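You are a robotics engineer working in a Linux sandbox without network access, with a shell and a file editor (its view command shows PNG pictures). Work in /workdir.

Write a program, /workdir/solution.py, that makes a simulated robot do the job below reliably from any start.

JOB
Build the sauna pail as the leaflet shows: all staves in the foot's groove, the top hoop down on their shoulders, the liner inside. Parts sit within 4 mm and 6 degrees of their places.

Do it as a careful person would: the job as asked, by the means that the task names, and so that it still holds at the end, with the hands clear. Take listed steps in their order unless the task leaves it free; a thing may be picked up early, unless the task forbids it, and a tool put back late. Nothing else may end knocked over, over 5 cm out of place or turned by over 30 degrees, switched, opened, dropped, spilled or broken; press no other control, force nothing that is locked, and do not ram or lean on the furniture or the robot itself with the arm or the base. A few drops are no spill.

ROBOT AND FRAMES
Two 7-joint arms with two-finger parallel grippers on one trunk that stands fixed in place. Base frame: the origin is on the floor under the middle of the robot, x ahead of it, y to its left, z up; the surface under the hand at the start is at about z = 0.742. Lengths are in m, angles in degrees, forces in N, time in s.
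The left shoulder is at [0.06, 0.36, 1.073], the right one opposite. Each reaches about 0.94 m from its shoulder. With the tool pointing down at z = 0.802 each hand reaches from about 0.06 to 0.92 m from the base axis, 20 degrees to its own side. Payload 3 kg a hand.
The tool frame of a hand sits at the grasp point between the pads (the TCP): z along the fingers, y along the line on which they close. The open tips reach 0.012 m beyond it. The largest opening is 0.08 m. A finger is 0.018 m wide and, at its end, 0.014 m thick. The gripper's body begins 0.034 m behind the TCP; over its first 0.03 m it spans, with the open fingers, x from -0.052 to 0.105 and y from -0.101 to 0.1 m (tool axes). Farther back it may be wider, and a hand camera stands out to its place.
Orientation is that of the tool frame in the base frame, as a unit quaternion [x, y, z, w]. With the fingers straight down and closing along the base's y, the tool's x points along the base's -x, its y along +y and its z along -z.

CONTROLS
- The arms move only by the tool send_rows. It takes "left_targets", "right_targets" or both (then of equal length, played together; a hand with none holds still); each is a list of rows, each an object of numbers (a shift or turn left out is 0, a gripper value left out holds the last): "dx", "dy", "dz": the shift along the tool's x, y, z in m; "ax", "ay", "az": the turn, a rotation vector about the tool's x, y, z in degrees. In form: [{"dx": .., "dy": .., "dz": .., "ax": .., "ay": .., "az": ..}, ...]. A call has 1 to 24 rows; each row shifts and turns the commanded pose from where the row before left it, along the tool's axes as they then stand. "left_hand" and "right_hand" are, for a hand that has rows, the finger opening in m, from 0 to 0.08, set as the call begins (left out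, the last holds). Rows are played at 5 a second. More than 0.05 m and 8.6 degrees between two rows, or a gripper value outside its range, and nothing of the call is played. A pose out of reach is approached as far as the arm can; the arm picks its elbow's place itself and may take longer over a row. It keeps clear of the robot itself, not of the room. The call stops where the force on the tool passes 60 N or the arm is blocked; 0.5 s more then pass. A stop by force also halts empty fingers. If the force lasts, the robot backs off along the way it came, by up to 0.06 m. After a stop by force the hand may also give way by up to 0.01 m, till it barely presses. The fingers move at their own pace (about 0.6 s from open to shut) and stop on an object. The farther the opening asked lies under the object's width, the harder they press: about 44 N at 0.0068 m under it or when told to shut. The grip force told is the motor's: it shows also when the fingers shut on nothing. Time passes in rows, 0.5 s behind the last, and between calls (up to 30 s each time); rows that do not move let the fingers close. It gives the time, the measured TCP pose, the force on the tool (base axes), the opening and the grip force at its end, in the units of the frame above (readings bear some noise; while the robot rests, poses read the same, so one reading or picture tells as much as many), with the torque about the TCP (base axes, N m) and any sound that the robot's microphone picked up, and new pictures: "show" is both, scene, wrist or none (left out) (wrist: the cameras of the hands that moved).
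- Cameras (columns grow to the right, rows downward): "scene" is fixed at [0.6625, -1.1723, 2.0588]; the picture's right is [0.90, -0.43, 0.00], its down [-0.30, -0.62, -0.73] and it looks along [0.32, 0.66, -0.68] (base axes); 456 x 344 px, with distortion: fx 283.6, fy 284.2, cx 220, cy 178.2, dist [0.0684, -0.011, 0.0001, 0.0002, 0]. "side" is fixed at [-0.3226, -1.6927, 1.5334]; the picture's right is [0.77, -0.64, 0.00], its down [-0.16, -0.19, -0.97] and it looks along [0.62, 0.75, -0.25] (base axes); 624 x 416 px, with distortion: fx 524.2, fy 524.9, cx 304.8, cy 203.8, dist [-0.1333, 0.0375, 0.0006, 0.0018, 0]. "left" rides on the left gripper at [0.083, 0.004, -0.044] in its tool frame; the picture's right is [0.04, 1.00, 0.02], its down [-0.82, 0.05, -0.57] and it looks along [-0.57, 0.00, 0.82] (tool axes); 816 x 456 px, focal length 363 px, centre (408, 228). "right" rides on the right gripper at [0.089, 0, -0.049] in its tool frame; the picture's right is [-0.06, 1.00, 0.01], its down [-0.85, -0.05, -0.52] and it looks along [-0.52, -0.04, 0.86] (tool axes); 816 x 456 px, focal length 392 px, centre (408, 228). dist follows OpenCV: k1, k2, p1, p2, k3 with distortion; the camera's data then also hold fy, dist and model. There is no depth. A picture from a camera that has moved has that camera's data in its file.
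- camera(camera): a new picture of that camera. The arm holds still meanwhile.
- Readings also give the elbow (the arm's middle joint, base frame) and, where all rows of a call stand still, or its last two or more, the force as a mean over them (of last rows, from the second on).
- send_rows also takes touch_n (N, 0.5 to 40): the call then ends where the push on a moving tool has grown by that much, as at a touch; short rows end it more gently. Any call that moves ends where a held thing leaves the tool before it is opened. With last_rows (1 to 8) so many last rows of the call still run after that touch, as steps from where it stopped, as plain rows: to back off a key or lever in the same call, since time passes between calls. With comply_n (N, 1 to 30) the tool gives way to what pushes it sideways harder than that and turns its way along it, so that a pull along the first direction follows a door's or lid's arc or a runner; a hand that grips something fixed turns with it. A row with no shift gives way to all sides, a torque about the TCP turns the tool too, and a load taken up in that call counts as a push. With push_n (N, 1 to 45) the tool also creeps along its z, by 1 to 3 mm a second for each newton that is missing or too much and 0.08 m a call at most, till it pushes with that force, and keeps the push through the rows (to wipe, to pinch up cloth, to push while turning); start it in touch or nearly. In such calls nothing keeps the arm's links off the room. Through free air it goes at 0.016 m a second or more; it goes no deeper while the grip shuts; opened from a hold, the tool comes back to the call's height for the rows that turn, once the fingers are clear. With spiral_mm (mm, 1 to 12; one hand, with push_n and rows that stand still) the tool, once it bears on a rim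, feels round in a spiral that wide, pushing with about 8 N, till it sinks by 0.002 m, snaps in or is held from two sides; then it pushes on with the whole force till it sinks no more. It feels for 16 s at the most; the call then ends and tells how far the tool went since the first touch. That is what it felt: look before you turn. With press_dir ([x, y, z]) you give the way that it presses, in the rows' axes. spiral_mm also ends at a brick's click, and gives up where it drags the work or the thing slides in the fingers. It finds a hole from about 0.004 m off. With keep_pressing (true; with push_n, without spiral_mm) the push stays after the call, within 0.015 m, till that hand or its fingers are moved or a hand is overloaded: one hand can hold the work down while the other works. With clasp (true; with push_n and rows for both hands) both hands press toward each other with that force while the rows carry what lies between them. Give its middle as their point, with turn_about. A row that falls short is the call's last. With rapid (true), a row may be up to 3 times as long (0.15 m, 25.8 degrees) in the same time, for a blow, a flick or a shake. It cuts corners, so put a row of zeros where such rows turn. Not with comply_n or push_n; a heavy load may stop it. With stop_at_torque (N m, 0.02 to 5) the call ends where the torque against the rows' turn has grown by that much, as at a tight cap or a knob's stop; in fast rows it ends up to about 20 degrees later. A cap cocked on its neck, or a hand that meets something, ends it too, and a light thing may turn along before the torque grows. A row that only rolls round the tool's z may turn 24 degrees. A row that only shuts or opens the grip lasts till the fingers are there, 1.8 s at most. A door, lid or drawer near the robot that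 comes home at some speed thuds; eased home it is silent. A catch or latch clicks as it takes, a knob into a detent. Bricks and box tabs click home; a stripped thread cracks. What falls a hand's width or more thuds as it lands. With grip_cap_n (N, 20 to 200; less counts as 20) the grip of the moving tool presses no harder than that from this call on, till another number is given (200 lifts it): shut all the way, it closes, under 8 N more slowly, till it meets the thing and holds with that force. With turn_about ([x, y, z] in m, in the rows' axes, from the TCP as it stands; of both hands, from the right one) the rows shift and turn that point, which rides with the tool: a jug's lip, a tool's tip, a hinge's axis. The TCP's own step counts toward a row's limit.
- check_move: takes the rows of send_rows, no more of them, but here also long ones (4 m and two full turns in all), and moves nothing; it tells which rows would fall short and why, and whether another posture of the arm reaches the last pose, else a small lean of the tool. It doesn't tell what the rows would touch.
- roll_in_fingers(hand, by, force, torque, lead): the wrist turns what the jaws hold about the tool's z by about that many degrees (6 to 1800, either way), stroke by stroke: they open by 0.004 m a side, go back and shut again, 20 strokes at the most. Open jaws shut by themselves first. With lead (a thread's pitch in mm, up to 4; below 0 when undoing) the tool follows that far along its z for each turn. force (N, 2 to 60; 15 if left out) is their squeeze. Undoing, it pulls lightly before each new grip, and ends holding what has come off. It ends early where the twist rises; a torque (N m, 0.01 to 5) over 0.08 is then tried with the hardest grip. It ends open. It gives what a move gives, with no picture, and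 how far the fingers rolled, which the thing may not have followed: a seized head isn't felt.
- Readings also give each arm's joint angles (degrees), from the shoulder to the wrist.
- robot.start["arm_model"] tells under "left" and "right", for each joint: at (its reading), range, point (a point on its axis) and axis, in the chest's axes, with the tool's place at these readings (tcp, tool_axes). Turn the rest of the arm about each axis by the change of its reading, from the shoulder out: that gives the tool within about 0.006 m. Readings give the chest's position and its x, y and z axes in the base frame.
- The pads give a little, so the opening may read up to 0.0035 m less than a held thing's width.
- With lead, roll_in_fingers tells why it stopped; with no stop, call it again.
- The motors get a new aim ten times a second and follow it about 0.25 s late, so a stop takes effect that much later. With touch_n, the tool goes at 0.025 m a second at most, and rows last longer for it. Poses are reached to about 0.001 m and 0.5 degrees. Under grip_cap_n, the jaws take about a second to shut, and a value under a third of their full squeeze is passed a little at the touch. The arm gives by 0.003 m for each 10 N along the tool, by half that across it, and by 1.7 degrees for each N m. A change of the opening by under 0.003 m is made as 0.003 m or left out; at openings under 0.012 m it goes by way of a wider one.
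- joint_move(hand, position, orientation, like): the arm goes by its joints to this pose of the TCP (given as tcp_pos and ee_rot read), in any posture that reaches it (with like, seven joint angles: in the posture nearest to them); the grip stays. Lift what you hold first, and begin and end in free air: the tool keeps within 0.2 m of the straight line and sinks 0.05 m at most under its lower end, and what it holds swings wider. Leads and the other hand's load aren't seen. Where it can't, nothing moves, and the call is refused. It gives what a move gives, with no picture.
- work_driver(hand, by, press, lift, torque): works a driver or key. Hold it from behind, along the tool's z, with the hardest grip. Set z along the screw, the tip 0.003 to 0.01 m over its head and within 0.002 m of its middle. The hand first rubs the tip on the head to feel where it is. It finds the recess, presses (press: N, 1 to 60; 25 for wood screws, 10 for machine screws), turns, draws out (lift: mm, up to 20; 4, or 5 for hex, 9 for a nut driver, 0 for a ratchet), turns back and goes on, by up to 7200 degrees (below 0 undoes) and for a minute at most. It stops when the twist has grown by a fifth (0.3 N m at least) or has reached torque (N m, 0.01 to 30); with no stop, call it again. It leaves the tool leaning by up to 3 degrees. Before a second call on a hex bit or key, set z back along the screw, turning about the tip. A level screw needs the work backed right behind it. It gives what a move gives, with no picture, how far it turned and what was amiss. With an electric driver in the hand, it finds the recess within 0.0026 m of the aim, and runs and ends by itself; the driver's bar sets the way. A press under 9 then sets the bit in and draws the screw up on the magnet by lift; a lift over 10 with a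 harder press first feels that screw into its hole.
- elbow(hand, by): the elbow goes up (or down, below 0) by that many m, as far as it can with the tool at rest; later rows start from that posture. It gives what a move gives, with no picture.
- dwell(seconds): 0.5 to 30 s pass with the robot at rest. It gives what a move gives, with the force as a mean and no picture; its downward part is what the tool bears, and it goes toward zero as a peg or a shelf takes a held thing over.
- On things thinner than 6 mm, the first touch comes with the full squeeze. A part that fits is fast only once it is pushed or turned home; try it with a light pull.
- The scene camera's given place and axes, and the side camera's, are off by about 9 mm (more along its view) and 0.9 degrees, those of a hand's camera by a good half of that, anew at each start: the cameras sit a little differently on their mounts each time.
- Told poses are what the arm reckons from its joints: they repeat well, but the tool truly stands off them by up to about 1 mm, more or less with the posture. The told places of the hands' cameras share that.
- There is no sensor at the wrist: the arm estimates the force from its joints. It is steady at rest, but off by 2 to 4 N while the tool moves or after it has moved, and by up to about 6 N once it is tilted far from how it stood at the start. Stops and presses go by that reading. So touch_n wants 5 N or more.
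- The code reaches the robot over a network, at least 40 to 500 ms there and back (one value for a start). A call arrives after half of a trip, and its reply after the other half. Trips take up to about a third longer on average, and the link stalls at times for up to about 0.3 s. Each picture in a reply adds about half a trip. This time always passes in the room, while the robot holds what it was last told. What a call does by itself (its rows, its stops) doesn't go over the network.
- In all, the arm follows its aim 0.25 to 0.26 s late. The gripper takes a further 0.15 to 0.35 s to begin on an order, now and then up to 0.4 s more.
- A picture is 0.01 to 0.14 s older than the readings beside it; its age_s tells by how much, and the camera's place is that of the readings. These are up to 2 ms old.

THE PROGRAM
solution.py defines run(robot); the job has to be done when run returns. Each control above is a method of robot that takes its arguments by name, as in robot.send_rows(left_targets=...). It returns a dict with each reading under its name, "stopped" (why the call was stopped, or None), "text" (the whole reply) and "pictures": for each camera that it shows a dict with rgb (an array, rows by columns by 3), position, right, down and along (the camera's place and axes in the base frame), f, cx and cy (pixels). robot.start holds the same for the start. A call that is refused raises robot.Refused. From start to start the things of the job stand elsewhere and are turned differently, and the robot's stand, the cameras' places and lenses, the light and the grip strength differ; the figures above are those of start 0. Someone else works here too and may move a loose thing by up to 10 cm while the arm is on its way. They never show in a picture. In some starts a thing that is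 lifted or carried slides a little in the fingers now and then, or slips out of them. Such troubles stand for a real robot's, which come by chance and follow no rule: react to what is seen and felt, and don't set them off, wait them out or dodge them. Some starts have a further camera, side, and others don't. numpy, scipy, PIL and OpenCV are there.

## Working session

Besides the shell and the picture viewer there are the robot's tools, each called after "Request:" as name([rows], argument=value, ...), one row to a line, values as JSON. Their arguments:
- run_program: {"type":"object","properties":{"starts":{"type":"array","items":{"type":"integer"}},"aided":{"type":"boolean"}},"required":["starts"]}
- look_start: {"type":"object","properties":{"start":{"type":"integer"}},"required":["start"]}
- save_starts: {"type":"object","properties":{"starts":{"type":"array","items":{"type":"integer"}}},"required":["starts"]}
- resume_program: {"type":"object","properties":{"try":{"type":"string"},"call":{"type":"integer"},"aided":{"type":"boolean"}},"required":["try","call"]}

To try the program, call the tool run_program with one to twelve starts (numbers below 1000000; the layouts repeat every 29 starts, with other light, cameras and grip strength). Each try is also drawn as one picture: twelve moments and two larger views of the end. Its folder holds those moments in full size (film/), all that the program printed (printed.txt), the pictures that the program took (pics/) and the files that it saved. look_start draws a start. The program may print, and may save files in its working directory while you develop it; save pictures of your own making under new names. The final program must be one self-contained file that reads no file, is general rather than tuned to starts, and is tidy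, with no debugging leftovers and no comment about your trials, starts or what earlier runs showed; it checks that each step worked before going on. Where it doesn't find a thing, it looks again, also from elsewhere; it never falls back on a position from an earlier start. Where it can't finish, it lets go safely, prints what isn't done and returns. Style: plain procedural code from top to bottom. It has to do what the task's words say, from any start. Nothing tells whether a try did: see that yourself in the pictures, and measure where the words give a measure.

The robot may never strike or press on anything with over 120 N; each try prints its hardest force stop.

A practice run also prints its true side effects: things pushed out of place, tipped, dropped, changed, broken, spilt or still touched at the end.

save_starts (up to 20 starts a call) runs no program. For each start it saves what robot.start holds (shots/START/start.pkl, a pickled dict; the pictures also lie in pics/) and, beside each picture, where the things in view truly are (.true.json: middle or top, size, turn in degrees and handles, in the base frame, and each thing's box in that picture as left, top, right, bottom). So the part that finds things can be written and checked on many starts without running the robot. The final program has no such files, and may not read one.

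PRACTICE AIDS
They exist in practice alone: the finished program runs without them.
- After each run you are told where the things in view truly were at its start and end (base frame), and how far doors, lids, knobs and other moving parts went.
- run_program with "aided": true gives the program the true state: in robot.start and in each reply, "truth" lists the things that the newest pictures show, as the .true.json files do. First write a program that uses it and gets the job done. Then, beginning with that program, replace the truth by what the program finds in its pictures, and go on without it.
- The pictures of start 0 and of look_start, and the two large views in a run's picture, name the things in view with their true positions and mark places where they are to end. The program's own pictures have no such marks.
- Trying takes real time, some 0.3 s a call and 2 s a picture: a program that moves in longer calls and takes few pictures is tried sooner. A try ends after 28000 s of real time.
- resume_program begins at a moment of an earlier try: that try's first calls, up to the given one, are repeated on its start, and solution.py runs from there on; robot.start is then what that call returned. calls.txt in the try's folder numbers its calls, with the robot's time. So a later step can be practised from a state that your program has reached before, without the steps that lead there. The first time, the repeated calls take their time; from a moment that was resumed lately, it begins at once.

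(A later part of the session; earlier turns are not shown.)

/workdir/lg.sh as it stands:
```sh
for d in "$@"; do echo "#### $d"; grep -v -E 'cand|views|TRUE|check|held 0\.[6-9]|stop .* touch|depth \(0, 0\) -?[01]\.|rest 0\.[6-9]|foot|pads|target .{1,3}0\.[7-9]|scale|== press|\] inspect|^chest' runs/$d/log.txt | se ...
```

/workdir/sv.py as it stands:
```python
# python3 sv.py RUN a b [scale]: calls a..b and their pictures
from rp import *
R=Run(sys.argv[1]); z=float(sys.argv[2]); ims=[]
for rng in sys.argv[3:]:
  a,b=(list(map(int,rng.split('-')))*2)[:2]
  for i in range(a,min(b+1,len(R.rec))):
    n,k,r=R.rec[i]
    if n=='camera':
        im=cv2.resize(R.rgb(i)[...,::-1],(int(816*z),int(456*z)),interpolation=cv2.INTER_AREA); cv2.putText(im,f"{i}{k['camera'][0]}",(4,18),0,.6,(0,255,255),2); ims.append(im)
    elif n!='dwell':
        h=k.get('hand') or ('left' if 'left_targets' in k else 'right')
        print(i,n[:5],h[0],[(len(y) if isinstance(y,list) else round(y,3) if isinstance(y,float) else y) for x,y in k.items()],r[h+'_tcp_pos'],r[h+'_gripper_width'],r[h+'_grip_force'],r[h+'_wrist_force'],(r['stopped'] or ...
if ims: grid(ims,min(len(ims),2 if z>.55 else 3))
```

Request:
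run_program(starts=[29,32,33,35,37,40,43,45], aided=true)

```text
start 29: the program ran to its end; ended at 2721 s after 1676 calls; force stops 0; side effects: none; picture: runs/020_start29/film.png
truly, at the start (base frame, m): long handle stave middle [0.903, -0.147, 0.839], turned 79.0 degrees; pail stave middle [0.826, -0.418, 0.806], turned -104.0 degrees; pail stave middle [0.761, -0.418, 0.806], turned -113.0 degrees; pail stave middle [0.725, -0.397, 0.806], turned 79.0 degrees; pail stave middle [0.662, -0.385, 0.806], turned 79.0 degrees; pail stave middle [0.715, -0.111, 0.806], turned 79.0 degrees; pail stave middle [0.778, -0.123, 0.806], turned 79.0 degrees; pail stave middle [0.821, -0.123, 0.806], turned 82.0 degrees; copper top hoop middle [0.813, 0.069, 0.762], turned 86.0 degrees; black pail liner middle [0.651, -0.575, 0.804], turned -40.0 degrees; pail foot middle [0.801, -0.27, 0.768], turned -101.0 degrees; pail work board middle [0.783, -0.266, 0.756], turned -101.0 degrees
truly, at the end (base frame, m): long handle stave middle [0.903, -0.147, 0.839], turned 79.0 degrees; pail stave middle [0.826, -0.418, 0.806], turned -104.0 degrees; pail stave middle [0.761, -0.418, 0.806], turned -113.0 degrees; pail stave middle [0.725, -0.397, 0.806], turned 79.0 degrees; pail stave middle [0.662, -0.385, 0.806], turned 79.0 degrees; pail stave middle [0.715, -0.111, 0.806], turned 79.0 degrees; pail stave middle [0.778, -0.123, 0.806], turned 79.0 degrees; pail stave middle [0.821, -0.123, 0.806], turned 82.0 degrees; copper top hoop middle [0.813, 0.069, 0.762], turned 86.0 degrees; black pail liner middle [0.651, -0.575, 0.804], turned -40.0 degrees; folded blue t-shirt middle [0.589, -0.946, 0.773], turned -100.0 degrees; folded yellow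 t-shirt middle [0.6, -0.944, 0.752], turned -102.0 degrees
Not fitted: handle in slot 0, stave in slot 1, stave in slot 2, stave in slot 3, stave in slot 4, stave in slot 7, stave in slot 6, stave in slot 5, hoop, liner

start 32: the program ran to its end; ended at 645 s after 430 calls; force stops 0; side effects: none; picture: runs/020_start32/film.png
truly, at the start (base frame, m): long handle stave middle [0.809, -0.134, 0.833], turned 82.0 degrees; pail stave middle [0.766, -0.41, 0.8], turned -99.0 degrees; pail stave middle [0.703, -0.4, 0.8], turned -99.0 degrees; pail stave middle [0.623, -0.367, 0.8], turned 85.0 degrees; pail stave middle [0.578, -0.381, 0.8], turned 81.0 degrees; pail stave middle [0.62, -0.104, 0.8], turned 81.0 degrees; pail stave middle [0.683, -0.114, 0.8], turned 81.0 degrees; pail stave middle [0.724, -0.124, 0.8], turned -92.0 degrees; copper top hoop middle [0.805, -0.009, 0.756], turned 146.0 degrees; black pail liner middle [0.525, -0.496, 0.798], turned 131.0 degrees; pail foot middle [0.712, -0.26, 0.761], turned -99.0 degrees; pail work board middle [0.693, -0.257, 0.75], turned -99.0 degrees
truly, at the end (base frame, m): long handle stave middle [0.778, -0.27, 0.837], turned 81.0 degrees; pail stave middle [0.647, -0.25, 0.804], turned -99.0 degrees; pail stave middle [0.658, -0.299, 0.804], turned -54.0 degrees; pail stave middle [0.723, -0.195, 0.804], turned 171.0 degrees; pail stave middle [0.674, -0.206, 0.804], turned -144.0 degrees; pail stave middle [0.752, -0.314, 0.804], turned 36.0 degrees; pail stave middle [0.701, -0.326, 0.804], turned -9.0 degrees; pail stave middle [0.766, -0.221, 0.804], turned 126.0 degrees; copper top hoop middle [0.712, -0.26, 0.843], turned 126.0 degrees; black pail liner middle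 [0.712, -0.261, 0.825], turned 41.0 degrees; folded blue t-shirt middle [0.526, -0.944, 0.767], turned -98.0 degrees; folded yellow t-shirt middle [0.537, -0.942, 0.745], turned -100.0 degrees; red t-shirt middle [0.76, -0.794, 0.767], its own corners (two of the hem, then the upper outer ends) [[0.681, -0.787, 0.737], [0.754, -0.789, 0.737], [0.794, -0.899, 0.736], [0.718, -0.71, 0.736]], the middle of its top edge [0.839, -0.829, 0.74], 21% lying open
The pail is built.

start 33: the program ran to its end; ended at 1083 s after 558 calls; force stops 0; side effects: none; picture: runs/020_start33/film.png
truly, at the start (base frame, m): long handle stave middle [0.745, -0.025, 0.839], turned -101.0 degrees; pail stave middle [0.782, -0.306, 0.808], turned -99.0 degrees; pail stave middle [0.722, -0.297, 0.808], turned -99.0 degrees; pail stave middle [0.661, -0.287, 0.808], turned 81.0 degrees; pail stave middle [0.579, -0.26, 0.808], turned 81.0 degrees; pail stave middle [0.646, 0.003, 0.808], turned 81.0 degrees; pail stave middle [0.703, -0.023, 0.808], turned 81.0 degrees; pail stave middle [0.824, -0.041, 0.808], turned -99.0 degrees; copper top hoop middle [0.8, 0.149, 0.765], turned -171.0 degrees; black pail liner middle [0.719, -0.418, 0.806], turned -149.0 degrees; pail foot middle [0.731, -0.163, 0.771], turned -99.0 degrees; pail work board middle [0.712, -0.16, 0.76], turned -99.0 degrees; pail leaflet middle [0.948, -0.283, 0.879], turned -98.0 degrees
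truly, at the end (base frame, m): long handle stave middle [0.792, -0.173, 0.843], turned 81.0 degrees; pail stave middle [0.782, -0.125, 0.812], turned 126.0 degrees; pail stave middle [0.721, -0.227, 0.812], turned -9.0 degrees; pail stave middle [0.741, -0.101, 0.812], turned 171.0 degrees; pail stave middle [0.769, -0.215, 0.812], turned 36.0 degrees; pail stave middle [0.68, -0.2, 0.812], turned -54.0 degrees; pail stave middle [0.669, -0.153, 0.812], turned -99.0 degrees; pail stave middle [0.694, -0.112, 0.812], turned -144.0 degrees; copper top hoop middle [0.73, -0.164, 0.85], turned -99.0 degrees; black pail liner middle [0.728, -0.163, 0.832], turned -65.0 degrees; folded blue t-shirt middle [0.544, -0.847, 0.777], turned -98.0 degrees; folded yellow t-shirt middle [0.554, -0.844, 0.756], turned -100.0 degrees; red t-shirt middle [0.778, -0.697, 0.778], its own corners (two of the hem, then the upper outer ends) [[0.699, -0.689, 0.747], [0.772, -0.692, 0.747], [0.811, -0.802, 0.747], [0.736, -0.613, 0.747]], the middle of its top edge [0.857, -0.732, 0.751], 21% lying open
The pail is built.

start 35: the program ran to its end; ended at 676 s after 424 calls; force stops 0; side effects: none; picture: runs/020_start35/film.png
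truly, at the start (base frame, m): long handle stave middle [0.708, 0.122, 0.849], turned -73.0 degrees; pail stave middle [0.821, -0.152, 0.815], turned -95.0 degrees; pail stave middle [0.78, -0.164, 0.815], turned -81.0 degrees; pail stave middle [0.716, -0.174, 0.815], turned 100.0 degrees; pail stave middle [0.635, -0.209, 0.815], turned 114.0 degrees; pail stave middle [0.607, 0.098, 0.815], turned 99.0 degrees; pail stave middle [0.671, 0.109, 0.815], turned 99.0 degrees; pail stave middle [0.8, 0.129, 0.815], turned -81.0 degrees; copper top hoop middle [0.594, 0.253, 0.77], turned 175.0 degrees; black pail liner middle [0.877, -0.338, 0.813], turned 116.0 degrees; pail foot middle [0.745, -0.024, 0.776], turned -81.0 degrees; pail work board middle [0.725, -0.027, 0.764], turned -81.0 degrees
truly, at the end (base frame, m): long handle stave middle [0.812, -0.014, 0.853], turned 99.0 degrees; pail stave middle [0.691, 0.016, 0.82], turned -126.0 degrees; pail stave middle [0.736, 0.043, 0.819], turned -172.0 degrees; pail stave middle [0.8, -0.064, 0.819], turned 54.0 degrees; pail stave middle [0.706, -0.079, 0.819], turned -36.0 degrees; pail stave middle [0.757, -0.091, 0.819], turned 9.0 degrees; pail stave middle [0.786, 0.03, 0.819], turned 144.0 degrees; pail stave middle [0.679, -0.034, 0.819], turned -81.0 degrees; copper top hoop middle [0.748, -0.023, 0.859], turned 144.0 degrees; black pail liner middle [0.745, -0.025, 0.841], turned -160.0 degrees
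The pail is built.

start 37: the program ran to its end; ended at 728 s after 442 calls; force stops 0; side effects: none; picture: runs/020_start37/film.png
truly, at the start (base frame, m): long handle stave middle [0.654, -0.075, 0.842], turned 82.0 degrees; pail stave middle [0.836, -0.1, 0.81], turned -98.0 degrees; pail stave middle [0.779, -0.382, 0.81], turned -90.0 degrees; pail stave middle [0.739, -0.357, 0.81], turned 82.0 degrees; pail stave middle [0.603, -0.324, 0.81], turned 76.0 degrees; pail stave middle [0.678, -0.349, 0.81], turned -98.0 degrees; pail stave middle [0.715, -0.083, 0.81], turned 82.0 degrees; pail stave middle [0.775, -0.092, 0.81], turned -98.0 degrees; copper top hoop middle [0.765, 0.072, 0.768], turned 37.0 degrees; black pail liner middle [0.738, -0.51, 0.809], turned -113.0 degrees; folded blue t-shirt middle [0.571, -0.91, 0.78], turned -97.0 degrees
truly, at the end (base frame, m): long handle stave middle [0.804, -0.23, 0.845], turned 82.0 degrees; pail stave middle [0.706, -0.171, 0.814], turned -143.0 degrees; pail stave middle [0.692, -0.26, 0.814], turned -53.0 degrees; pail stave middle [0.734, -0.285, 0.814], turned -8.0 degrees; pail stave middle [0.781, -0.273, 0.814], turned 37.0 degrees; pail stave middle [0.794, -0.183, 0.814], turned 127.0 degrees; pail stave middle [0.681, -0.213, 0.814], turned -99.0 degrees; pail stave middle [0.752, -0.159, 0.814], turned 172.0 degrees; copper top hoop middle [0.743, -0.221, 0.852], turned 36.0 degrees; black pail liner middle [0.743, -0.224, 0.834], turned -109.0 degrees; folded blue t-shirt middle [0.571, -0.91, 0.78], turned -97.0 degrees; folded yellow t-shirt middle [0.582, -0.907, 0.758], turned -99.0 degrees
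The pail is built.

start 40: the program did not end by itself; ended at 1840 s after 635 calls; force stops 0; side effects: none; picture: runs/020_start40/film.png
truly, at the start (base frame, m): long handle stave middle [0.626, 0.094, 0.843], turned 101.0 degrees; pail stave middle [0.845, -0.195, 0.81], turned -91.0 degrees; pail stave middle [0.779, -0.201, 0.81], turned -90.0 degrees; pail stave middle [0.713, -0.193, 0.81], turned 89.0 degrees; pail stave middle [0.647, -0.193, 0.81], turned 89.0 degrees; pail stave middle [0.83, 0.074, 0.81], turned -89.0 degrees; pail stave middle [0.717, 0.095, 0.81], turned 89.0 degrees; pail stave middle [0.782, 0.095, 0.81], turned -91.0 degrees; copper top hoop middle [0.728, 0.292, 0.764], turned -119.0 degrees; black pail liner middle [0.781, -0.369, 0.808], turned 11.0 degrees; folded blue t-shirt middle [0.679, -0.753, 0.774], turned -89.0 degrees
truly, at the end (base frame, m): long handle stave middle [0.837, -0.05, 0.847], turned 90.0 degrees; pail stave middle [0.817, -0.001, 0.814], turned 135.0 degrees; pail stave middle [0.719, -0.097, 0.814], turned -46.0 degrees; pail stave middle [0.816, -0.098, 0.814], turned 44.0 degrees; pail stave middle [0.767, -0.118, 0.814], turned -1.0 degrees; pail stave middle [0.871, 0.077, 0.772], turned -91.0 degrees; pail stave middle [0.748, 0.096, 0.778], turned 89.0 degrees; pail stave middle [0.699, -0.048, 0.814], turned -91.0 degrees; copper top hoop middle [0.728, 0.292, 0.764], turned -119.0 degrees; black pail liner middle [0.781, -0.369, 0.808], turned 11.0 degrees; pail foot middle [0.768, -0.049, 0.77], turned -91.0 degrees; pail work board middle [0.748, -0.049, 0.758], turned -91.0 degrees; pail leaflet middle [1.086, 0.024, 0.876], turned -99.0 degrees; folded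 blue t-shirt middle [0.679, -0.753, 0.774], turned -89.0 degrees

start 43: the program ran to its end; ended at 722 s after 416 calls; force stops 0; side effects: none; picture: runs/020_start43/film.png
truly, at the start (base frame, m): long handle stave middle [0.74, -0.366, 0.843], turned 77.0 degrees; pail stave middle [0.651, -0.361, 0.81], turned 90.0 degrees; pail stave middle [0.783, -0.083, 0.81], turned -94.0 degrees; pail stave middle [0.614, -0.336, 0.81], turned 77.0 degrees; pail stave middle [0.533, -0.307, 0.81], turned 74.0 degrees; pail stave middle [0.617, -0.044, 0.81], turned 77.0 degrees; pail stave middle [0.68, -0.059, 0.81], turned 77.0 degrees; pail stave middle [0.743, -0.074, 0.81], turned -103.0 degrees; copper top hoop middle [0.786, 0.064, 0.764], turned -76.0 degrees; black pail liner middle [0.658, -0.526, 0.808], turned 46.0 degrees; pail foot middle [0.698, -0.21, 0.77], turned -103.0 degrees; pail work board middle [0.679, -0.205, 0.759], turned -103.0 degrees
truly, at the end (base frame, m): long handle stave middle [0.765, -0.225, 0.847], turned 77.0 degrees; pail stave middle [0.633, -0.195, 0.813], turned -103.0 degrees; pail stave middle [0.663, -0.153, 0.813], turned -148.0 degrees; pail stave middle [0.714, -0.144, 0.813], turned 167.0 degrees; pail stave middle [0.642, -0.246, 0.813], turned -58.0 degrees; pail stave middle [0.734, -0.268, 0.813], turned 32.0 degrees; pail stave middle [0.683, -0.276, 0.813], turned -13.0 degrees; pail stave middle [0.756, -0.174, 0.813], turned 122.0 degrees; copper top hoop middle [0.698, -0.209, 0.853], turned -103.0 degrees; black pail liner middle [0.7, -0.209, 0.835], turned -47.0 degrees; folded blue t-shirt middle [0.457, -0.877, 0.775], turned -102.0 degrees; folded yellow t-shirt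 middle [0.468, -0.875, 0.754], turned -105.0 degrees; red t-shirt middle [0.702, -0.746, 0.776], its own corners (two of the hem, then the upper outer ends) [[0.624, -0.732, 0.745], [0.696, -0.74, 0.745], [0.727, -0.853, 0.745], [0.667, -0.659, 0.745]], the middle of its top edge [0.778, -0.787, 0.749], 21% lying open
The pail is built.

start 45: the program ran to its end; ended at 1243 s after 640 calls; force stops 1, the hardest at 60 N; side effects: none; picture: runs/020_start45/film.png
truly, at the start (base frame, m): long handle stave middle [0.704, 0.149, 0.84], turned -81.0 degrees; pail stave middle [0.873, -0.112, 0.807], turned -81.0 degrees; pail stave middle [0.81, -0.122, 0.807], turned -81.0 degrees; pail stave middle [0.719, -0.13, 0.807], turned 111.0 degrees; pail stave middle [0.682, -0.141, 0.807], turned 99.0 degrees; pail stave middle [0.64, 0.139, 0.807], turned -83.0 degrees; pail stave middle [0.832, 0.168, 0.807], turned 99.0 degrees; pail stave middle [0.742, 0.172, 0.807], turned -68.0 degrees; copper top hoop middle [0.602, 0.293, 0.762], turned -104.0 degrees; black pail liner middle [0.924, -0.201, 0.805], turned -100.0 degrees; pail foot middle [0.776, 0.017, 0.768], turned -81.0 degrees; pail work board middle [0.757, 0.014, 0.756], turned -81.0 degrees
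truly, at the end (base frame, m): long handle stave middle [0.829, 0.026, 0.844], turned 98.0 degrees; pail stave middle [0.71, 0.057, 0.811], turned -128.0 degrees; pail stave middle [0.754, 0.083, 0.811], turned -172.0 degrees; pail stave middle [0.817, -0.024, 0.811], turned 53.0 degrees; pail stave middle [0.772, -0.051, 0.811], turned 8.0 degrees; pail stave middle [0.721, -0.037, 0.811], turned -38.0 degrees; pail stave middle [0.803, 0.07, 0.811], turned 143.0 degrees; pail stave middle [0.696, 0.008, 0.811], turned -82.0 degrees; copper top hoop middle [0.762, 0.016, 0.85], turned -37.0 degrees; black pail liner middle [0.763, 0.015, 0.832], turned 86.0 degrees
The pail is built.
```

```bash
cd /workdir; ls -la runs/020_start40 | head -20; tail -5 runs/020_start40/calls.txt; cat runs/020_start40/printed.txt | tail; echo; sed -E 's/  +/ /g; s/\[ /[/g' runs/020_start29/log.txt | cut -c1-200 | head -75
```

```text
total 1740
drwxr-xr-x  4 agent agent    4096 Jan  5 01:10 .
drwxr-xr-x 55 agent agent    4096 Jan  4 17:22 ..
-rw-r--r--  1 agent agent   12909 Jan  1  1970 calls.txt
drwxr-xr-x  2 agent agent    4096 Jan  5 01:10 film
-rw-r--r--  1 agent agent 1646945 Jan  1  1970 film.png
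drwxr-xr-x  2 agent agent   12288 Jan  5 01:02 pics
-rw-r--r--  1 agent agent       0 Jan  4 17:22 printed.txt
-rw-r--r--  1 agent agent   89763 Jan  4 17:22 solution.py
631 1835.1 s dwell
632 1835.4 s camera
633 1838.3 s send_rows
634 1839.6 s dwell
635 1839.9 s camera

[38] foot [0.79 0.79] [array([-3.73, -4.8 , -5.58, 0.57, 0.27, -0.46]), array([0.81, 1.08, -1.68, 0.42, 0.16, 0.06])]
[38] cand stave [140. 53. -0. 0. 0. 0.] [0.84 0.53]
[38] cand stave [-140. -119. -0. -0. -0. 170.] [0.88 0.51]
[38] cand stave [136. -51. -0. 0. 0. 0.] [0.52 0.9 ]
[38] cand stave [136. -115. -0. 0. 0. 0.] [0.51 0.89]
[38] cand stave [152. -15. -0. -0. -0. 170.] [0.56 0.88]
[38] cand stave [-144. -51. 0. 0. 0. 0.] [0.47 0.88]
[38] cand stave [-140. 81. 0. 0. 0. 0.] [0.43 0.8 ]
[38] cand stave [-148. -7. -0. 0. 0. 0.] [0.49 0.85]
[38] cand hoop [-336. -55.01 -0. 0. 0. 7.5 ] [0.82]
[38] cand liner [330. -91.01 0. -0. -0. -0. ] [0.96]
[38] pads [0.84 0.01 -0.04 0. -0. -0.14] (0.888888384703289, 52.0)
[38] pads [-0.1 0.05 0.03 -0. -0. 0.05] (0.8992409620627053, 52.0)
[38] scale 1.0003760274781095 [array([-3.64, -4.55, -5.49, 0.61, 0.26, -0.48]), array([1.19, 1.37, -1.97, 0.43, 0.11, 0.11])]
[38] ===== handle 0 right w 36 cost 2.6 [140. -51. 180.] [0.72 -0.4 0.91 168.99 -2.86 -14.74] [0.87 -0.28 0.92 169. -2.9 -14.69]
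[42] views [0.01 0.32 0.37 -0.01 -0.01 -0. 0.84 279.5 ] [-0.15 0.03 0.04]
[42] check st 0.91/106/0.0 st 0.82/94/0.0 ha 0.62/137/0.1 st 0.81/68/0.1 st 0.91/92/0.1 st 0.85/63/0.0 st 0.78/20/0.1 st 0.87/41/0.1 li 0.85/114/0.1
[45] views [-0.06 0.04 0.13 0.01 -0.01 0.01 0.84 271.5 ] [-0.21 0.01 0.02]
[45] check st 0.91/86/0.1 st 0.77/48/0.1 ha 0.62/137/0.1 st 0.76/50/0.1 st 0.91/92/0.1 st 0.77/28/0.1 st 0.73/18/0.1 li 0.83/90/0.1
[45] target [0.63 274. ]
[45] TRUE before grasp err [-279.41 127.34 0.31] yaw 0.0 tilt 0.0 0
[47] LOST handle [139.75 -51.02 0.09 -0.08 0.08 -179.97]
[47] FAILED False
[50] misfit [182.9 -3.9 -3.9 0.1]
[50] ===== search
[60] views [-0.24 -0.04 0.13 0. -0.01 0. 0.86 206.5 ] [0.02 -0.13 0.08 -0.01 0.02 -0. 0.85 272. ] [-0.04 0.04 0. ]
[60] check st 0.88/332/0.0 st 0.88/117/0.0 st 0.93/294/0.1 st 0.89/346/0.1 st 0.94/148/0.0 st 0.85/130/0.1 st 0.94/154/0.0 ho 0.78/68/0.1 li 0.88/237/0.1
[60] rest 0.65 [0.61 129. ] [0.66 110.5 ] [0.63 129. ]
[60] TRUE rest err [-279.59 127.18 0.15] yaw 0.0 tilt 0.1 0
[60] SEARCHED [139.75 -51.02] {'stave': 0, 'hoop': 0, 'liner': 0} []
[60] ===== handle 0 right w 36 cost 2.6 [140. -51. -180.] [0.72 -0.4 0.91 -11. -2.76 -14.67] [0.87 -0.28 0.92 -11. -2.9 -14.69]
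[63] views [-0.03 0.06 0.18 0.02 0. 0.02 0.82 186.5 ] [-0.08 0.03 -0.04]
[63] check st 0.78/48/0.0 st 0.82/40/0.1 st 0.83/70/0.1 st 0.85/30/0.1 li 0.85/48/0.0 ha 0.64/110/0.1
[66] views [-0.15 -0.26 -0.04 0.06 -0.01 0.01 0.82 225.5 ] [-0.01 0.12 0.03]
[66] check st 0.78/42/0.1 st 0.87/48/0.1 st 0.55/6/0.1 li 0.83/44/0.0 ha 0.61/111/0.1
[66] target [0.64 221. ]
[66] TRUE before grasp err [-279.55 127.38 0.08] yaw 0.0 tilt 0.1 0
[68] LOST handle [139.75 -51.26 -0.29 -0.19 -0.07 -179.98]
[68] FAILED False
[71] misfit [183.1 -4.3 -4.2 0.1]
[71] ===== search
[80] views [-0.22 -0.16 0.21 0.05 -0.01 0.02 0.85 227.5 ] [0.14 -0.36 0.33 0.01 -0. 0. 0.84 272.5 ] [-0.03 0.05 0.01]
[80] check st 0.89/332/0.0 st 0.87/120/0.0 st 0.92/322/0.1 st 0.90/346/0.1 st 0.93/150/0.0 st 0.84/130/0.1 st 0.94/154/0.1 ho 0.78/64/0.1 li 0.90/235/0.1
[80] rest 0.67 [0.64 129. ] [0.67 110.5 ] [0.64 129. ]
[80] TRUE rest err [-279.65 127.2 0.77] yaw -0.0 tilt 0.1 0
[80] SEARCHED [139.75 -51.26] {'stave': 0, 'hoop': 0, 'liner': 0} []
[80] ===== handle 0 right w 6 cost 3.7 [140. -51. -180.] [0.72 -0.4 0.91 -100.98 29.55 -5.83] [0.87 -0.28 0.91 -101.01 29.41 -5.69]
[83] views [-0.17 0.02 -0.11 0.07 0.01 0.01 0.74 206.5 ] [-0.19 0.06 0.05]
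[83] check st 0.87/106/0.1 st 0.89/96/0.1 st 0.91/106/0.0 li 0.53/13/0.0 ha 0.79/132/0.1
[86] views [-0.13 -0.04 -0.05 0.07 0.01 0.02 0.8 175. ] [-0.19 0.04 0.06]
[86] check st 0.84/106/0.0 st 0.86/96/0.0 st 0.89/82/0.0 li 0.45/7/0.0 ha 0.74/127/0.0
[86] target [0.78 259. ]
[86] TRUE before grasp err [-279.38 127.57 0.79] yaw 0.1 tilt 0.2 0
[88] LOST handle [139.67 -50.86 -0.16 -0.25 0.21 -179.91]
[88] FAILED False
[91] misfit [183. -4.2 -4.1 0.2]
[91] ===== search
[100] views [-0.22 -0.15 0.24 0.05 0. 0.01 0.85 230.5 ] [0.18 0.01 0.07 -0. 0.03 -0.01 0.85 271. ] [-0.04 0.04 -0. ]
[100] check st 0.89/332/0.0 st 0.88/117/0.1 st 0.92/322/0.1 st 0.89/346/0.1 st 0.94/148/0.0 st 0.85/131/0.1 st 0.94/154/0.1 ho 0.79/68/0.0 li 0.89/236/0.1
[100] rest 0.65 [0.63 128. ] [0.65 110.5 ] [0.62 129. ]
[100] TRUE rest err [-279.74 126.97 0.07] yaw -0.0 tilt 0.2 0
[100] SEARCHED [139.67 -50.86] {'stave': 0, 'hoop': 0, 'liner': 0} []
[100] ===== handle 0 right w 6 cost 3.7 [140. -51. 180.] [0.72 -0.4 0.91 78.94 29.58 -5.66] [0.87 -0.28 0.91 78.99 29.41 -5.7 ]
[103] views [-0.04 -0. 0.14 0.03 -0.01 0.03 0.88 201.5 ] [0.02 -0.03 0.01]
[103] check st 0.74/58/0.0 st 0.85/108/0.0 st 0.73/40/0.1 st 0.83/28/0.0 st 0.84/102/0.0 st 0.82/85/0.1 st 0.89/102/0.0 ho 0.88/137/0.0 ha 0.66/76/0.1
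[106] views [0.05 -0.32 0.29 0.03 0.04 0.04 0.88 177.5 ] [0.02 -0.03 0.04]
[106] check st 0.80/86/0.0 st 0.87/106/0.1 st 0.79/74/0.0 st 0.83/68/0.1 st 0.78/20/0.1 st 0.80/85/0.1 st 0.89/96/0.0 ho 0.90/105/0.1 ha 0.68/98/0.1
[106] target [0.69 173. ]
[106] TRUE before grasp err [-279.57 127.35 0.08] yaw 0.0 tilt 0.2 0
[108] LOST handle [139.76 -51.18 -0.38 -0.26 -0.14 -179.95]
[108] FAILED False
[111] misfit [183.1 -4.4 -4.3 0.2]
[111] ===== search
[120] views [-0.13 -0.22 0.29 0.05 0.02 0.01 0.85 209.5 ] [0.03 -0.06 0.17 0.01 0.04 -0.01 0.84 272.5 ] [-0.04 0. -0. ]
[120] check st 0.88/332/0.0 st 0.86/117/0.1 st 0.91/294/0.1 st 0.89/346/0.1 st 0.93/147/0.0 st 0.84/131/0.1 st 0.94/154/0.0 ho 0.77/68/0.1 li 0.89/236/0.1
```

```bash
cd /workdir && ls -l --time-style=full-iso runs/020_start40/pics/*.png | awk '{print substr($7,1,8), $9}' | sed 's#runs/020_start40/pics/##' | sort -k2 -n | awk 'NR%12==0' | tr '\n' ' '; ls runs/020_start40/pics/*.png | wc -l; for s in 29 32 33 35 37 43 45; do ls -ld --time-style=full-iso runs/020_start$s/pics | awk '{print $6,substr($7,1,8),$9}'; done; awk '{d=$2-p; p=$2; if(d>12) printf "%s:%.0f ",$1,d}' runs/020_start40/calls.txt; echo; awk '$1>=575{printf "%s%s ", substr($4,1,1), ($1%10==0?$1:"")}' runs/020_start40/calls.txt; grep -n "while" dev/p*.py
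```

```text
00:00:00 032_left.png 00:00:00 082_left.png 00:00:00 131_left.png 00:00:00 178_left.png 00:00:00 232_left.png 00:00:00 277_left.png 00:00:00 327_left.png 00:00:00 377_left.png 00:00:00 425_left.png 00:00:00 473_left.png 00:00:00 521_left.png 00:00:00 569_left.png 00:00:00 616_left.png 00:00:00 663_left.png 175
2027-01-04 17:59:13 runs/020_start29/pics
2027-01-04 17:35:27 runs/020_start32/pics
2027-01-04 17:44:03 runs/020_start33/pics
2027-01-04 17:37:27 runs/020_start35/pics
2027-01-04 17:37:50 runs/020_start37/pics
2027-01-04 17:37:11 runs/020_start43/pics
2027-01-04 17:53:00 runs/020_start45/pics
39:33 209:35 238:34 267:33 284:32 302:35 317:35 332:35 347:35 362:35 377:35 392:35 407:35 422:35 437:35 452:35 468:35 483:35 498:35 514:35 529:35 544:35 559:35 575:35 590:35 605:35 620:35 
s s d c s s580 s d c s d c s d c s590 s d c s s s d c s d600 c s d c s s d c s s610 s d c s d c s d c s620 s d c s s s d c e s630 d c s d c dev/p45.py:82:    while len(best) < count and scores.max(initial=0) > 0.2:
dev/p5.py:165:    while any(missing(job, kind) for kind in KIT) and sweep:
```

View /workdir/runs/020_start40/film.png

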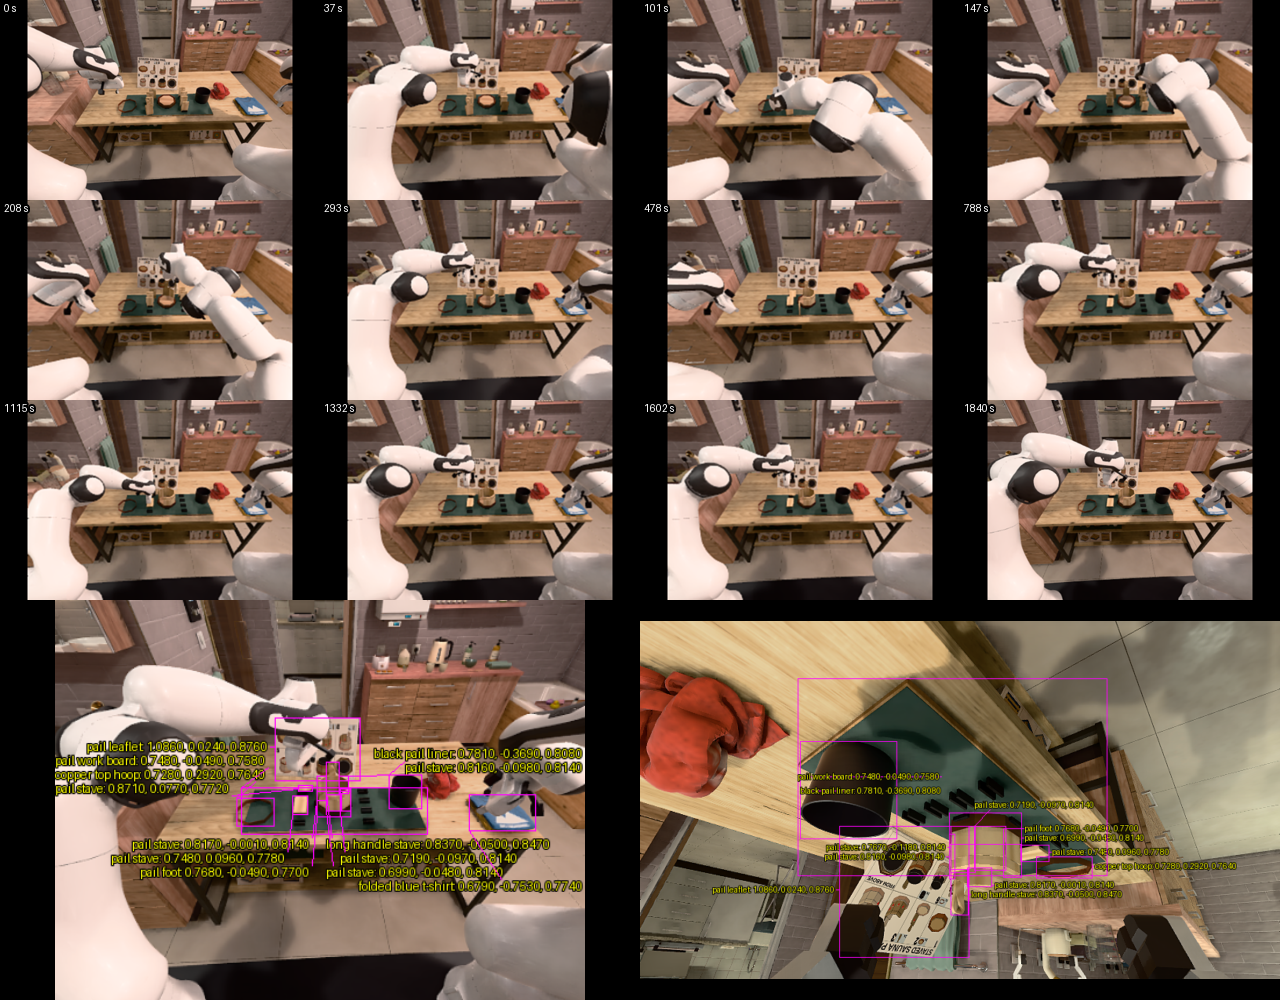

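```bash
cd /workdir && for s in 32 33 35 37 43 45; do echo "## $s"; grep -E "TIPPING|FAILED|LOST|SEARCHED|DRAG|PUT DOWN|SHORT|REFUSED|HANDOVER|ound|UNWIND|60 N|passed|blocked" runs/020_start$s/log.txt | sed -E 's/  +/ /g; s/\[ /[/g; s/array//g' | cut -c1-150;  grep "inspect ('liner" runs/020_start$s/log.txt | tail -1; done
```

```text
## 32
[47] TIPPING handle -1 [-139.97 76.12 -0.19 -0.04 0.09 -179.43]
[58] FAILED True
[58] PUT DOWN [-139.93 76.1 -0.18 -0.04 0.07 -179.28]
[429] inspect ('liner', None) [  0.91 292.5 ] [1.4 0.6 0.7 0.1]
## 33
[48] TIPPING handle -1 [-137.76 -6.75 0.13 -0.01 0.02 -2.08]
[53] SHORT right [4.29 -0.1 28.88 -0. -0. 0. ] [18.6, 68.7, 19.4, 26.3, -12.7, 93.1, -141.8] [-0. 63.87 95.09]
[53] FAILED False
[57] LOST handle [-136.47 -14.55 66.51 -13.24 -1.75 -4.04]
[68] SEARCHED [-136.47 -14.55] {'stave': 0, 'hoop': 0, 'liner': 0} [([-148., -20., 22., -89., -30., 10.])]
[71] LOST stave [-133.74 72.8 0.13 0.03 0.02 0.03]
[71] FAILED False
[81] SEARCHED [-133.74 72.8 ] {'stave': 0, 'hoop': 0, 'liner': 0} [([-148., -20., 22., -89., -30., 10.])]
[109] HANDOVER ('handle', 'left', 180, 57.5, 8, 1) ('handle', 'right', 0, 6.1, -8, 0) [0.76 -0. 0.79 -162.49 -10.09 -7.48] [0.62 0.02 1.04 90. -53. 0.
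[530] SHORT right [-0.9 -2.76 -11.85 0.28 -0.24 0.2 ] [26.3, 54.8, -10.2, 65.3, 1.4, 58.3, -105.9] [0.04 108.13 57.53]
[531] SHORT right [1.32 2.89 11.96 -0.25 0.26 -0.02] [26.2, 52.9, -10.2, 65.8, 0.9, 59.8, -106.1] [0.04 107.68 61.14]
[541] SHORT right [-0.39 -2.51 -12.18 0.22 -0.16 0.02] [26.4, 55.2, -10.5, 64.7, 1.8, 58.5, -106.1] [0.04 108.24 57.63]
[542] SHORT right [0.72 2.82 12.89 -0.31 0.16 -0.02] [26.3, 53.3, -10.5, 65.4, 1.2, 59.9, -106.2] [0.04 107.64 61.34]
[513] inspect ('liner', None) [  0.68 286.5 ] [ 1.3 -0.6 -0.2  0.4]
## 35
[47] TIPPING handle -1 [-150.32 -14.37 -0.21 -0.05 -0.01 8.2 ]
[49] SHORT left [4.55 1.41 3.4 0.07 -2.29 0.12] [12.6, 68.2, 5.1, 26.7, 12.5, 112.0, 34.5] [-0.01 86.04 114.23]
[50] SHORT left [-5.9 0.93 20. 0.06 -2.19 0.12] [11.2, 66.5, 9.4, 30.1, 9.0, 110.4, 35.0] [-0.02 85.6 115.7 ]
[52] SHORT left [-3.6 1.75 10.13 0. -0. 0. ] [9.9, 66.1, 13.9, 28.5, 5.5, 112.6, 36.5] [-0. 85.39 114.75]
[52] FAILED False
[56] LOST handle [-148.45 -50.5 19.24 -14.03 0.66 5.06]
[66] SEARCHED [-148.45 -50.5 ] {'stave': 0, 'hoop': 0, 'liner': 0} [([-152., -20., 4., -43., -5., 2.])]
[423] inspect ('liner', None) [  0.75 266.  ] [ 1.  -0.3  0.   0.3]
## 37
[103] TIPPING stave -1 [134.16 -48.83 0.15 0.05 0.03 0.03]
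[108] FAILED False
[114] LOST stave [141.04 -53.22 78.24 -11.28 -4.96 0.15]
[123] SEARCHED [141.04 -53.22] {'stave': 0, 'hoop': 0, 'liner': 0} []
[441] inspect ('liner', None) [  0.83 284.5 ] [ 1.6 -0.4 -0.1  0.3]
## 43
[47] TIPPING handle -1 [142.39 77.71 0.07 -0.02 0.28 -179.98]
[58] FAILED True
[58] PUT DOWN [142.27 77.67 0.03 -0. 0.19 -179.81]
[415] inspect ('liner', None) [  0.86 290.5 ] [1.2 0.4 0.6 0.2]
## 45
[268] TIPPING stave 1 [141.97 77.42 0.15 0.06 0.01 -0.23]
[273] FAILED False
[279] LOST stave [116.62 104.37 89.08 25.64 9.96 6.24]
[288] SEARCHED [116.62 104.37] {'stave': 0, 'hoop': 0, 'liner': 0} [([141., 79., 24., 92., -1., 1.])]
[288] DRAG right [0.59 -135. -0.04] 9.2 [0.83 -0.12 0.79 -81.56 29.67 4.4 ]
[296] SHORT right [1.31 6.95 17.07 -0.91 0.02 -0.07] [1.4, 47.5, 15.8, 97.1, 30.4, 37.4, 68.9] [0.13 62.68 43.95]
[296] LOST stave [131.91 -48.49 23.93 91.55 -0.62 0.99]
[297] SHORT right [-1.24 -7.23 8.36 1.14 0.08 0.13] [1.5, 44.2, 15.7, 99.0, 30.3, 39.6, 70.2] [0.13 61.21 43.92]
[307] LOST liner [295.37 -21.09 -0.4 -0.19 0.04 -0.07]
[307] SEARCHED [131.91 -48.49] {'stave': 1, 'hoop': 0, 'liner': 1} []
[316] SEARCHED [295.37 -21.09] {'stave': 0, 'hoop': 0, 'liner': 0} [([146., 38., 31., 94., -5., -2.])]
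[316] DRAG right [-7.92 -104.7 -0.02] 3.6 [0.78 -0.13 0.8 -81.56 14.84 2.2 ]
[322] stop r 607.9 stopped in row 20 (right hand): the force on the tool passed its limit at 60 N (the readings are from after th [0.9, -0.4, 2.6] 0.0
[322] LOST stave [137.11 -33.22 31.02 93.64 -5.29 -1.67]
[333] SEARCHED [137.11 -33.22] {'stave': 0, 'hoop': 0, 'liner': 0} [([137., 39., 30., 99., -2., 1.])]
[333] DRAG right [-1.18 -89.99 -0.02] 6.2 [0.79 -0.12 0.79 -81.56 29.67 4.4 ]
[340] SHORT right [0.35 5.65 11.96 -0.52 -0.47 -0.12] [-0.6, 46.8, 18.4, 98.6, 27.0, 37.0, 71.6] [0.12 61.47 44.28]
[340] LOST stave [129.87 -45.04 30.27 98.67 -2.34 0.88]
[341] SHORT right [0.35 -5.56 1.9 0.95 0.24 0.16] [-0.7, 42.9, 18.4, 100.4, 27.0, 39.9, 73.0] [0.12 59.1 44.74]
[351] SEARCHED [129.87 -45.04] {'stave': 0, 'hoop': 0, 'liner': 0} [([133., 36., 26., 94., -1., 1.])]
[351] DRAG right [-0.52 -120. -0.03] 6.2 [0.78 -0.12 0.79 -81.56 29.67 4.4 ]
[359] LOST stave [126.19 -81.98 26.22 93.69 -1.2 0.74]
[360] SHORT right [1.18 -0.18 11.44 -0.03 0.14 0.08] [-3.1, 38.2, 20.9, 109.2, 29.3, 35.9, 70.5] [0.16 63.08 43.03]
[370] LOST hoop [-300.06 -132.22 -0.28 -0.06 -0.06 22.2 ]
[370] SEARCHED [126.19 -81.98] {'stave': 0, 'hoop': 1, 'liner': 0} [([132., -26., 25., 93., -3., 0.])]
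[380] SEARCHED [-300.06 -132.22] {'stave': 0, 'hoop': 0, 'liner': 0} [([132., -26., 25., 93., -3., 0.])]
[380] DRAG right [10.35 -43.79 -0.02] 2.0 [0.72 -0.12 0.79 68.44 0. -0. ]
[387] LOST stave [141.48 -65.66 24.83 92.83 -3.17 0.39]
[388] SHORT right [-0.15 -0.09 9.4 -0.42 0.41 -0. ] [-3.1, 41.1, 24.5, 103.4, -24.9, 41.7, -33.4] [0.15 160.27 39.26]
[398] SEARCHED [141.48 -65.66] {'stave': 0, 'hoop': 0, 'liner': 0} [([133., -25., 26., 94., -2., -1.])]
[431] LOST hoop [-305.34 -129.55 -0.05 1.27 -0.33 21.22]
[431] FAILED False
[440] SEARCHED [-305.34 -129.55] {'stave': 0, 'hoop': 0, 'liner': 0} []
[492] LOST liner [296.06 -31.03 -0.8 0.79 0.5 -0.06]
[502] SEARCHED [296.06 -31.03] {'stave': 0, 'hoop': 0, 'liner': 0} []
[639] inspect ('liner', None) [  0.85 286.  ] [0.9 0.2 0.5 0.3]
```

```bash
cd /workdir && awk '/===== liner/{f=1} f' runs/020_start33/log.txt | grep -v -E "views|TRUE|centre|check" | sed -E 's/  +/ /g; s/\[ /[/g' | cut -c1-175; grep -A1 "inspect ('hoop" runs/020_start35/log.txt | tail -2;  python3 sv.py 020_start45 0.5 293-296 319-322 337-340 356-359 384-387 | sed 's/send_ //'
```

```text
[474] ===== liner None right w 4 cost 0.9 [254. 29. 1.] [0.77 -0.43 0.86 82.25 0.28 1.53] [0.74 -0.11 0.88 171.06 -1.69 0.28]
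[480] target [0.82 217. ]
[487] held 0.63 [-1.76 -0.07 -0.57 0.74 -0.2 0.2 ] [0.53 57.5 ] [0.71 36. ]
[492] held 0.71 [0.24 -0.5 -0.24 -0.16 -0.13 -0.05] [0.52 51.5 ] [0.79 89.5 ]
[496] stop r 975.6 stopped in row 11 (right hand): touch [-0.7, 0.1, 0.8] 0.003 
[496] depth (0, 0) 0.4
[503] rest 0.81 [0.85 75. ] [0.71 76.5 ]
[503] misfit [1.9 -0.2 0.3 0.5]
[503] ===== inspect
[513] inspect ('handle', 0) [0.7 134. ] [2.9 0.3 0.8 2.8]
[513] inspect ('stave', 1) [0.72 43.5 ] [0.5 -1. -0.8 1.2]
[513] inspect ('stave', 2) [0.66 107. ] [1.3 -0.4 -0.2 0.7]
[513] inspect ('stave', 3) [0.55 119.5 ] [1. 2.2 2.5 0.7]
[513] inspect ('stave', 4) [0.67 129.5 ] [0.5 0.8 1. 0.5]
[513] inspect ('stave', 7) [0.75 41. ] [1.2 -0. 0.6 1.5]
[513] inspect ('stave', 6) [0.68 72. ] [0.9 -0.7 -0.4 0.8]
[513] inspect ('stave', 5) [0.66 131. ] [0.4 -0.7 -0.3 1.1]
[513] inspect ('hoop', None) [0.7 337.5] [1.7 2.3 3.3 1. ]
[513] inspect ('liner', None) [0.68 286.5 ] [1.3 -0.6 -0.2 0.4]
[513] ===== press
[519] press right 30 [-2. 1.68 3.42] [-56.72 56.64 112.85] [126.04 -6.48 -4.69] end [0.47 0.67 -9.08] [1.4, 2.9, 1.4]
[524] rest 0.82 [0.83 104.5 ] [0.76 105.5 ]
[524] misfit [0.2 2. 4.2 1.8]
[524] ===== press
[530] SHORT right [-0.9 -2.76 -11.85 0.28 -0.24 0.2 ] [26.3, 54.8, -10.2, 65.3, 1.4, 58.3, -105.9] [0.04 108.13 57.53]
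[530] press right 33 [-0.93 0.58 4.3 ] [-56.49 55.94 112.85] [126.06 -6.48 -4.7 ] end [0.74 3.68 0.7 ] [-1.9, 5.5, 16.1]
[531] SHORT right [1.32 2.89 11.96 -0.25 0.26 -0.02] [26.2, 52.9, -10.2, 65.8, 0.9, 59.8, -106.1] [0.04 107.68 61.14]
[535] rest 0.83 [0.85 106.5 ] [0.76 105. ]
[535] misfit [0.7 2.2 3.9 1.5]
[535] ===== press
[541] SHORT right [-0.39 -2.51 -12.18 0.22 -0.16 0.02] [26.4, 55.2, -10.5, 64.7, 1.8, 58.5, -106.1] [0.04 108.24 57.63]
[541] press right 36 [-1.46 0.63 4.12] [-56.93 56.48 112.85] [125.94 -6.49 -4.68] end [0.81 3.16 0.2 ] [-3.4, 3.1, 16.2]
[542] SHORT right [0.72 2.82 12.89 -0.31 0.16 -0.02] [26.3, 53.3, -10.5, 65.4, 1.2, 59.9, -106.2] [0.04 107.64 61.34]
[546] rest 0.82 [0.86 105.5 ] [0.75 105.5 ]
[546] misfit [0.8 2.4 3.7 1.2]
[546] ===== press
[552] press right 39 [-1.22 0.84 3.83] [-56.72 56.09 112.85] [126.06 -6.48 -4.7 ] end [1.22 3.04 -1.77] [-1.2, 4.2, 17.0]
[557] rest 0.82 [0.82 104.5 ] [0.79 107.5 ]
[557] misfit [1.5 0.7 1.4 0.6]
[557] ===== end
[557] OPEN []
[423] inspect ('hoop', None) [  0.76 334.  ] [2.6 0.9 1.9 0.8]
[423]    TRUE inspect err [ 0.38 -0.56  1.83] yaw -0.4 tilt 0.8 1
293 r [14, 7] [0.8254, -0.1209, 0.7935] 0.0 36.6 [0.4, 0.8, 2.4] stopped in row 13 (right hand): the force on the t
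294 r [24, 9] [0.7221, -0.1295, 0.7882] 0.0 36.4 [-0.1, -1.1, 11.3] 
295 r [6, 9] [0.6975, -0.131, 0.7794] 0.0 36.4 [14.6, -1.3, 10.2] 
296 r [4] [0.6895, -0.1289, 0.8014] 0.0 37.0 [1.0, -0.8, 0.3] 
320 r [15, 7] [0.7768, -0.1244, 0.793] 0.0 35.4 [4.2, 0.1, 0.3] stopped in row 14 (right hand): the force on the t
321 r [24, 9] [0.7051, -0.1273, 0.7881] 0.0 0.1 [0.9, -0.4, 2.6] stopped in row 20 (right hand): the force on the t
322 r [4] [0.7054, -0.1279, 0.817] 0.0 0.0 [1.5, -1.8, -1.8] 
338 r [14, 7] [0.7745, -0.121, 0.7932] 0.0 38.1 [1.6, -0.6, 3.1] stopped in row 12 (right hand): the force on the t
339 r [22, 9] [0.69, -0.1267, 0.7838] 0.0 38.1 [18.7, 2.4, -0.5] 
340 r [4] [0.6842, -0.1261, 0.8123] 0.0 38.6 [1.0, -0.9, -2.0] 
356 r [14, 7] [0.7695, -0.1199, 0.7937] 0.0 25.9 [1.6, -1.0, -0.8] stopped in row 11 (right hand): the force on the t
357 r [24, 9] [0.6675, -0.1298, 0.7907] 0.0 25.9 [3.3, -0.7, 7.5] 
358 r [3, 9] [0.6517, -0.1309, 0.7901] 0.0 26.1 [3.4, -3.0, 9.2] 
359 r [3] [0.6497, -0.1309, 0.8154] 0.0 26.0 [1.7, -1.2, 1.0] 
385 r [14, 7] [0.709, -0.1262, 0.7911] 0.0 34.0 [1.1, -0.5, -1.9] stopped in row 13 (right hand): the force on the t
386 r [12, 9] [0.6707, -0.1417, 0.7888] 0.0 34.0 [5.8, -0.3, 8.4] 
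387 r [4] [0.6674, -0.1426, 0.8121] 0.0 33.8 [1.9, -1.1, -2.3] 
```

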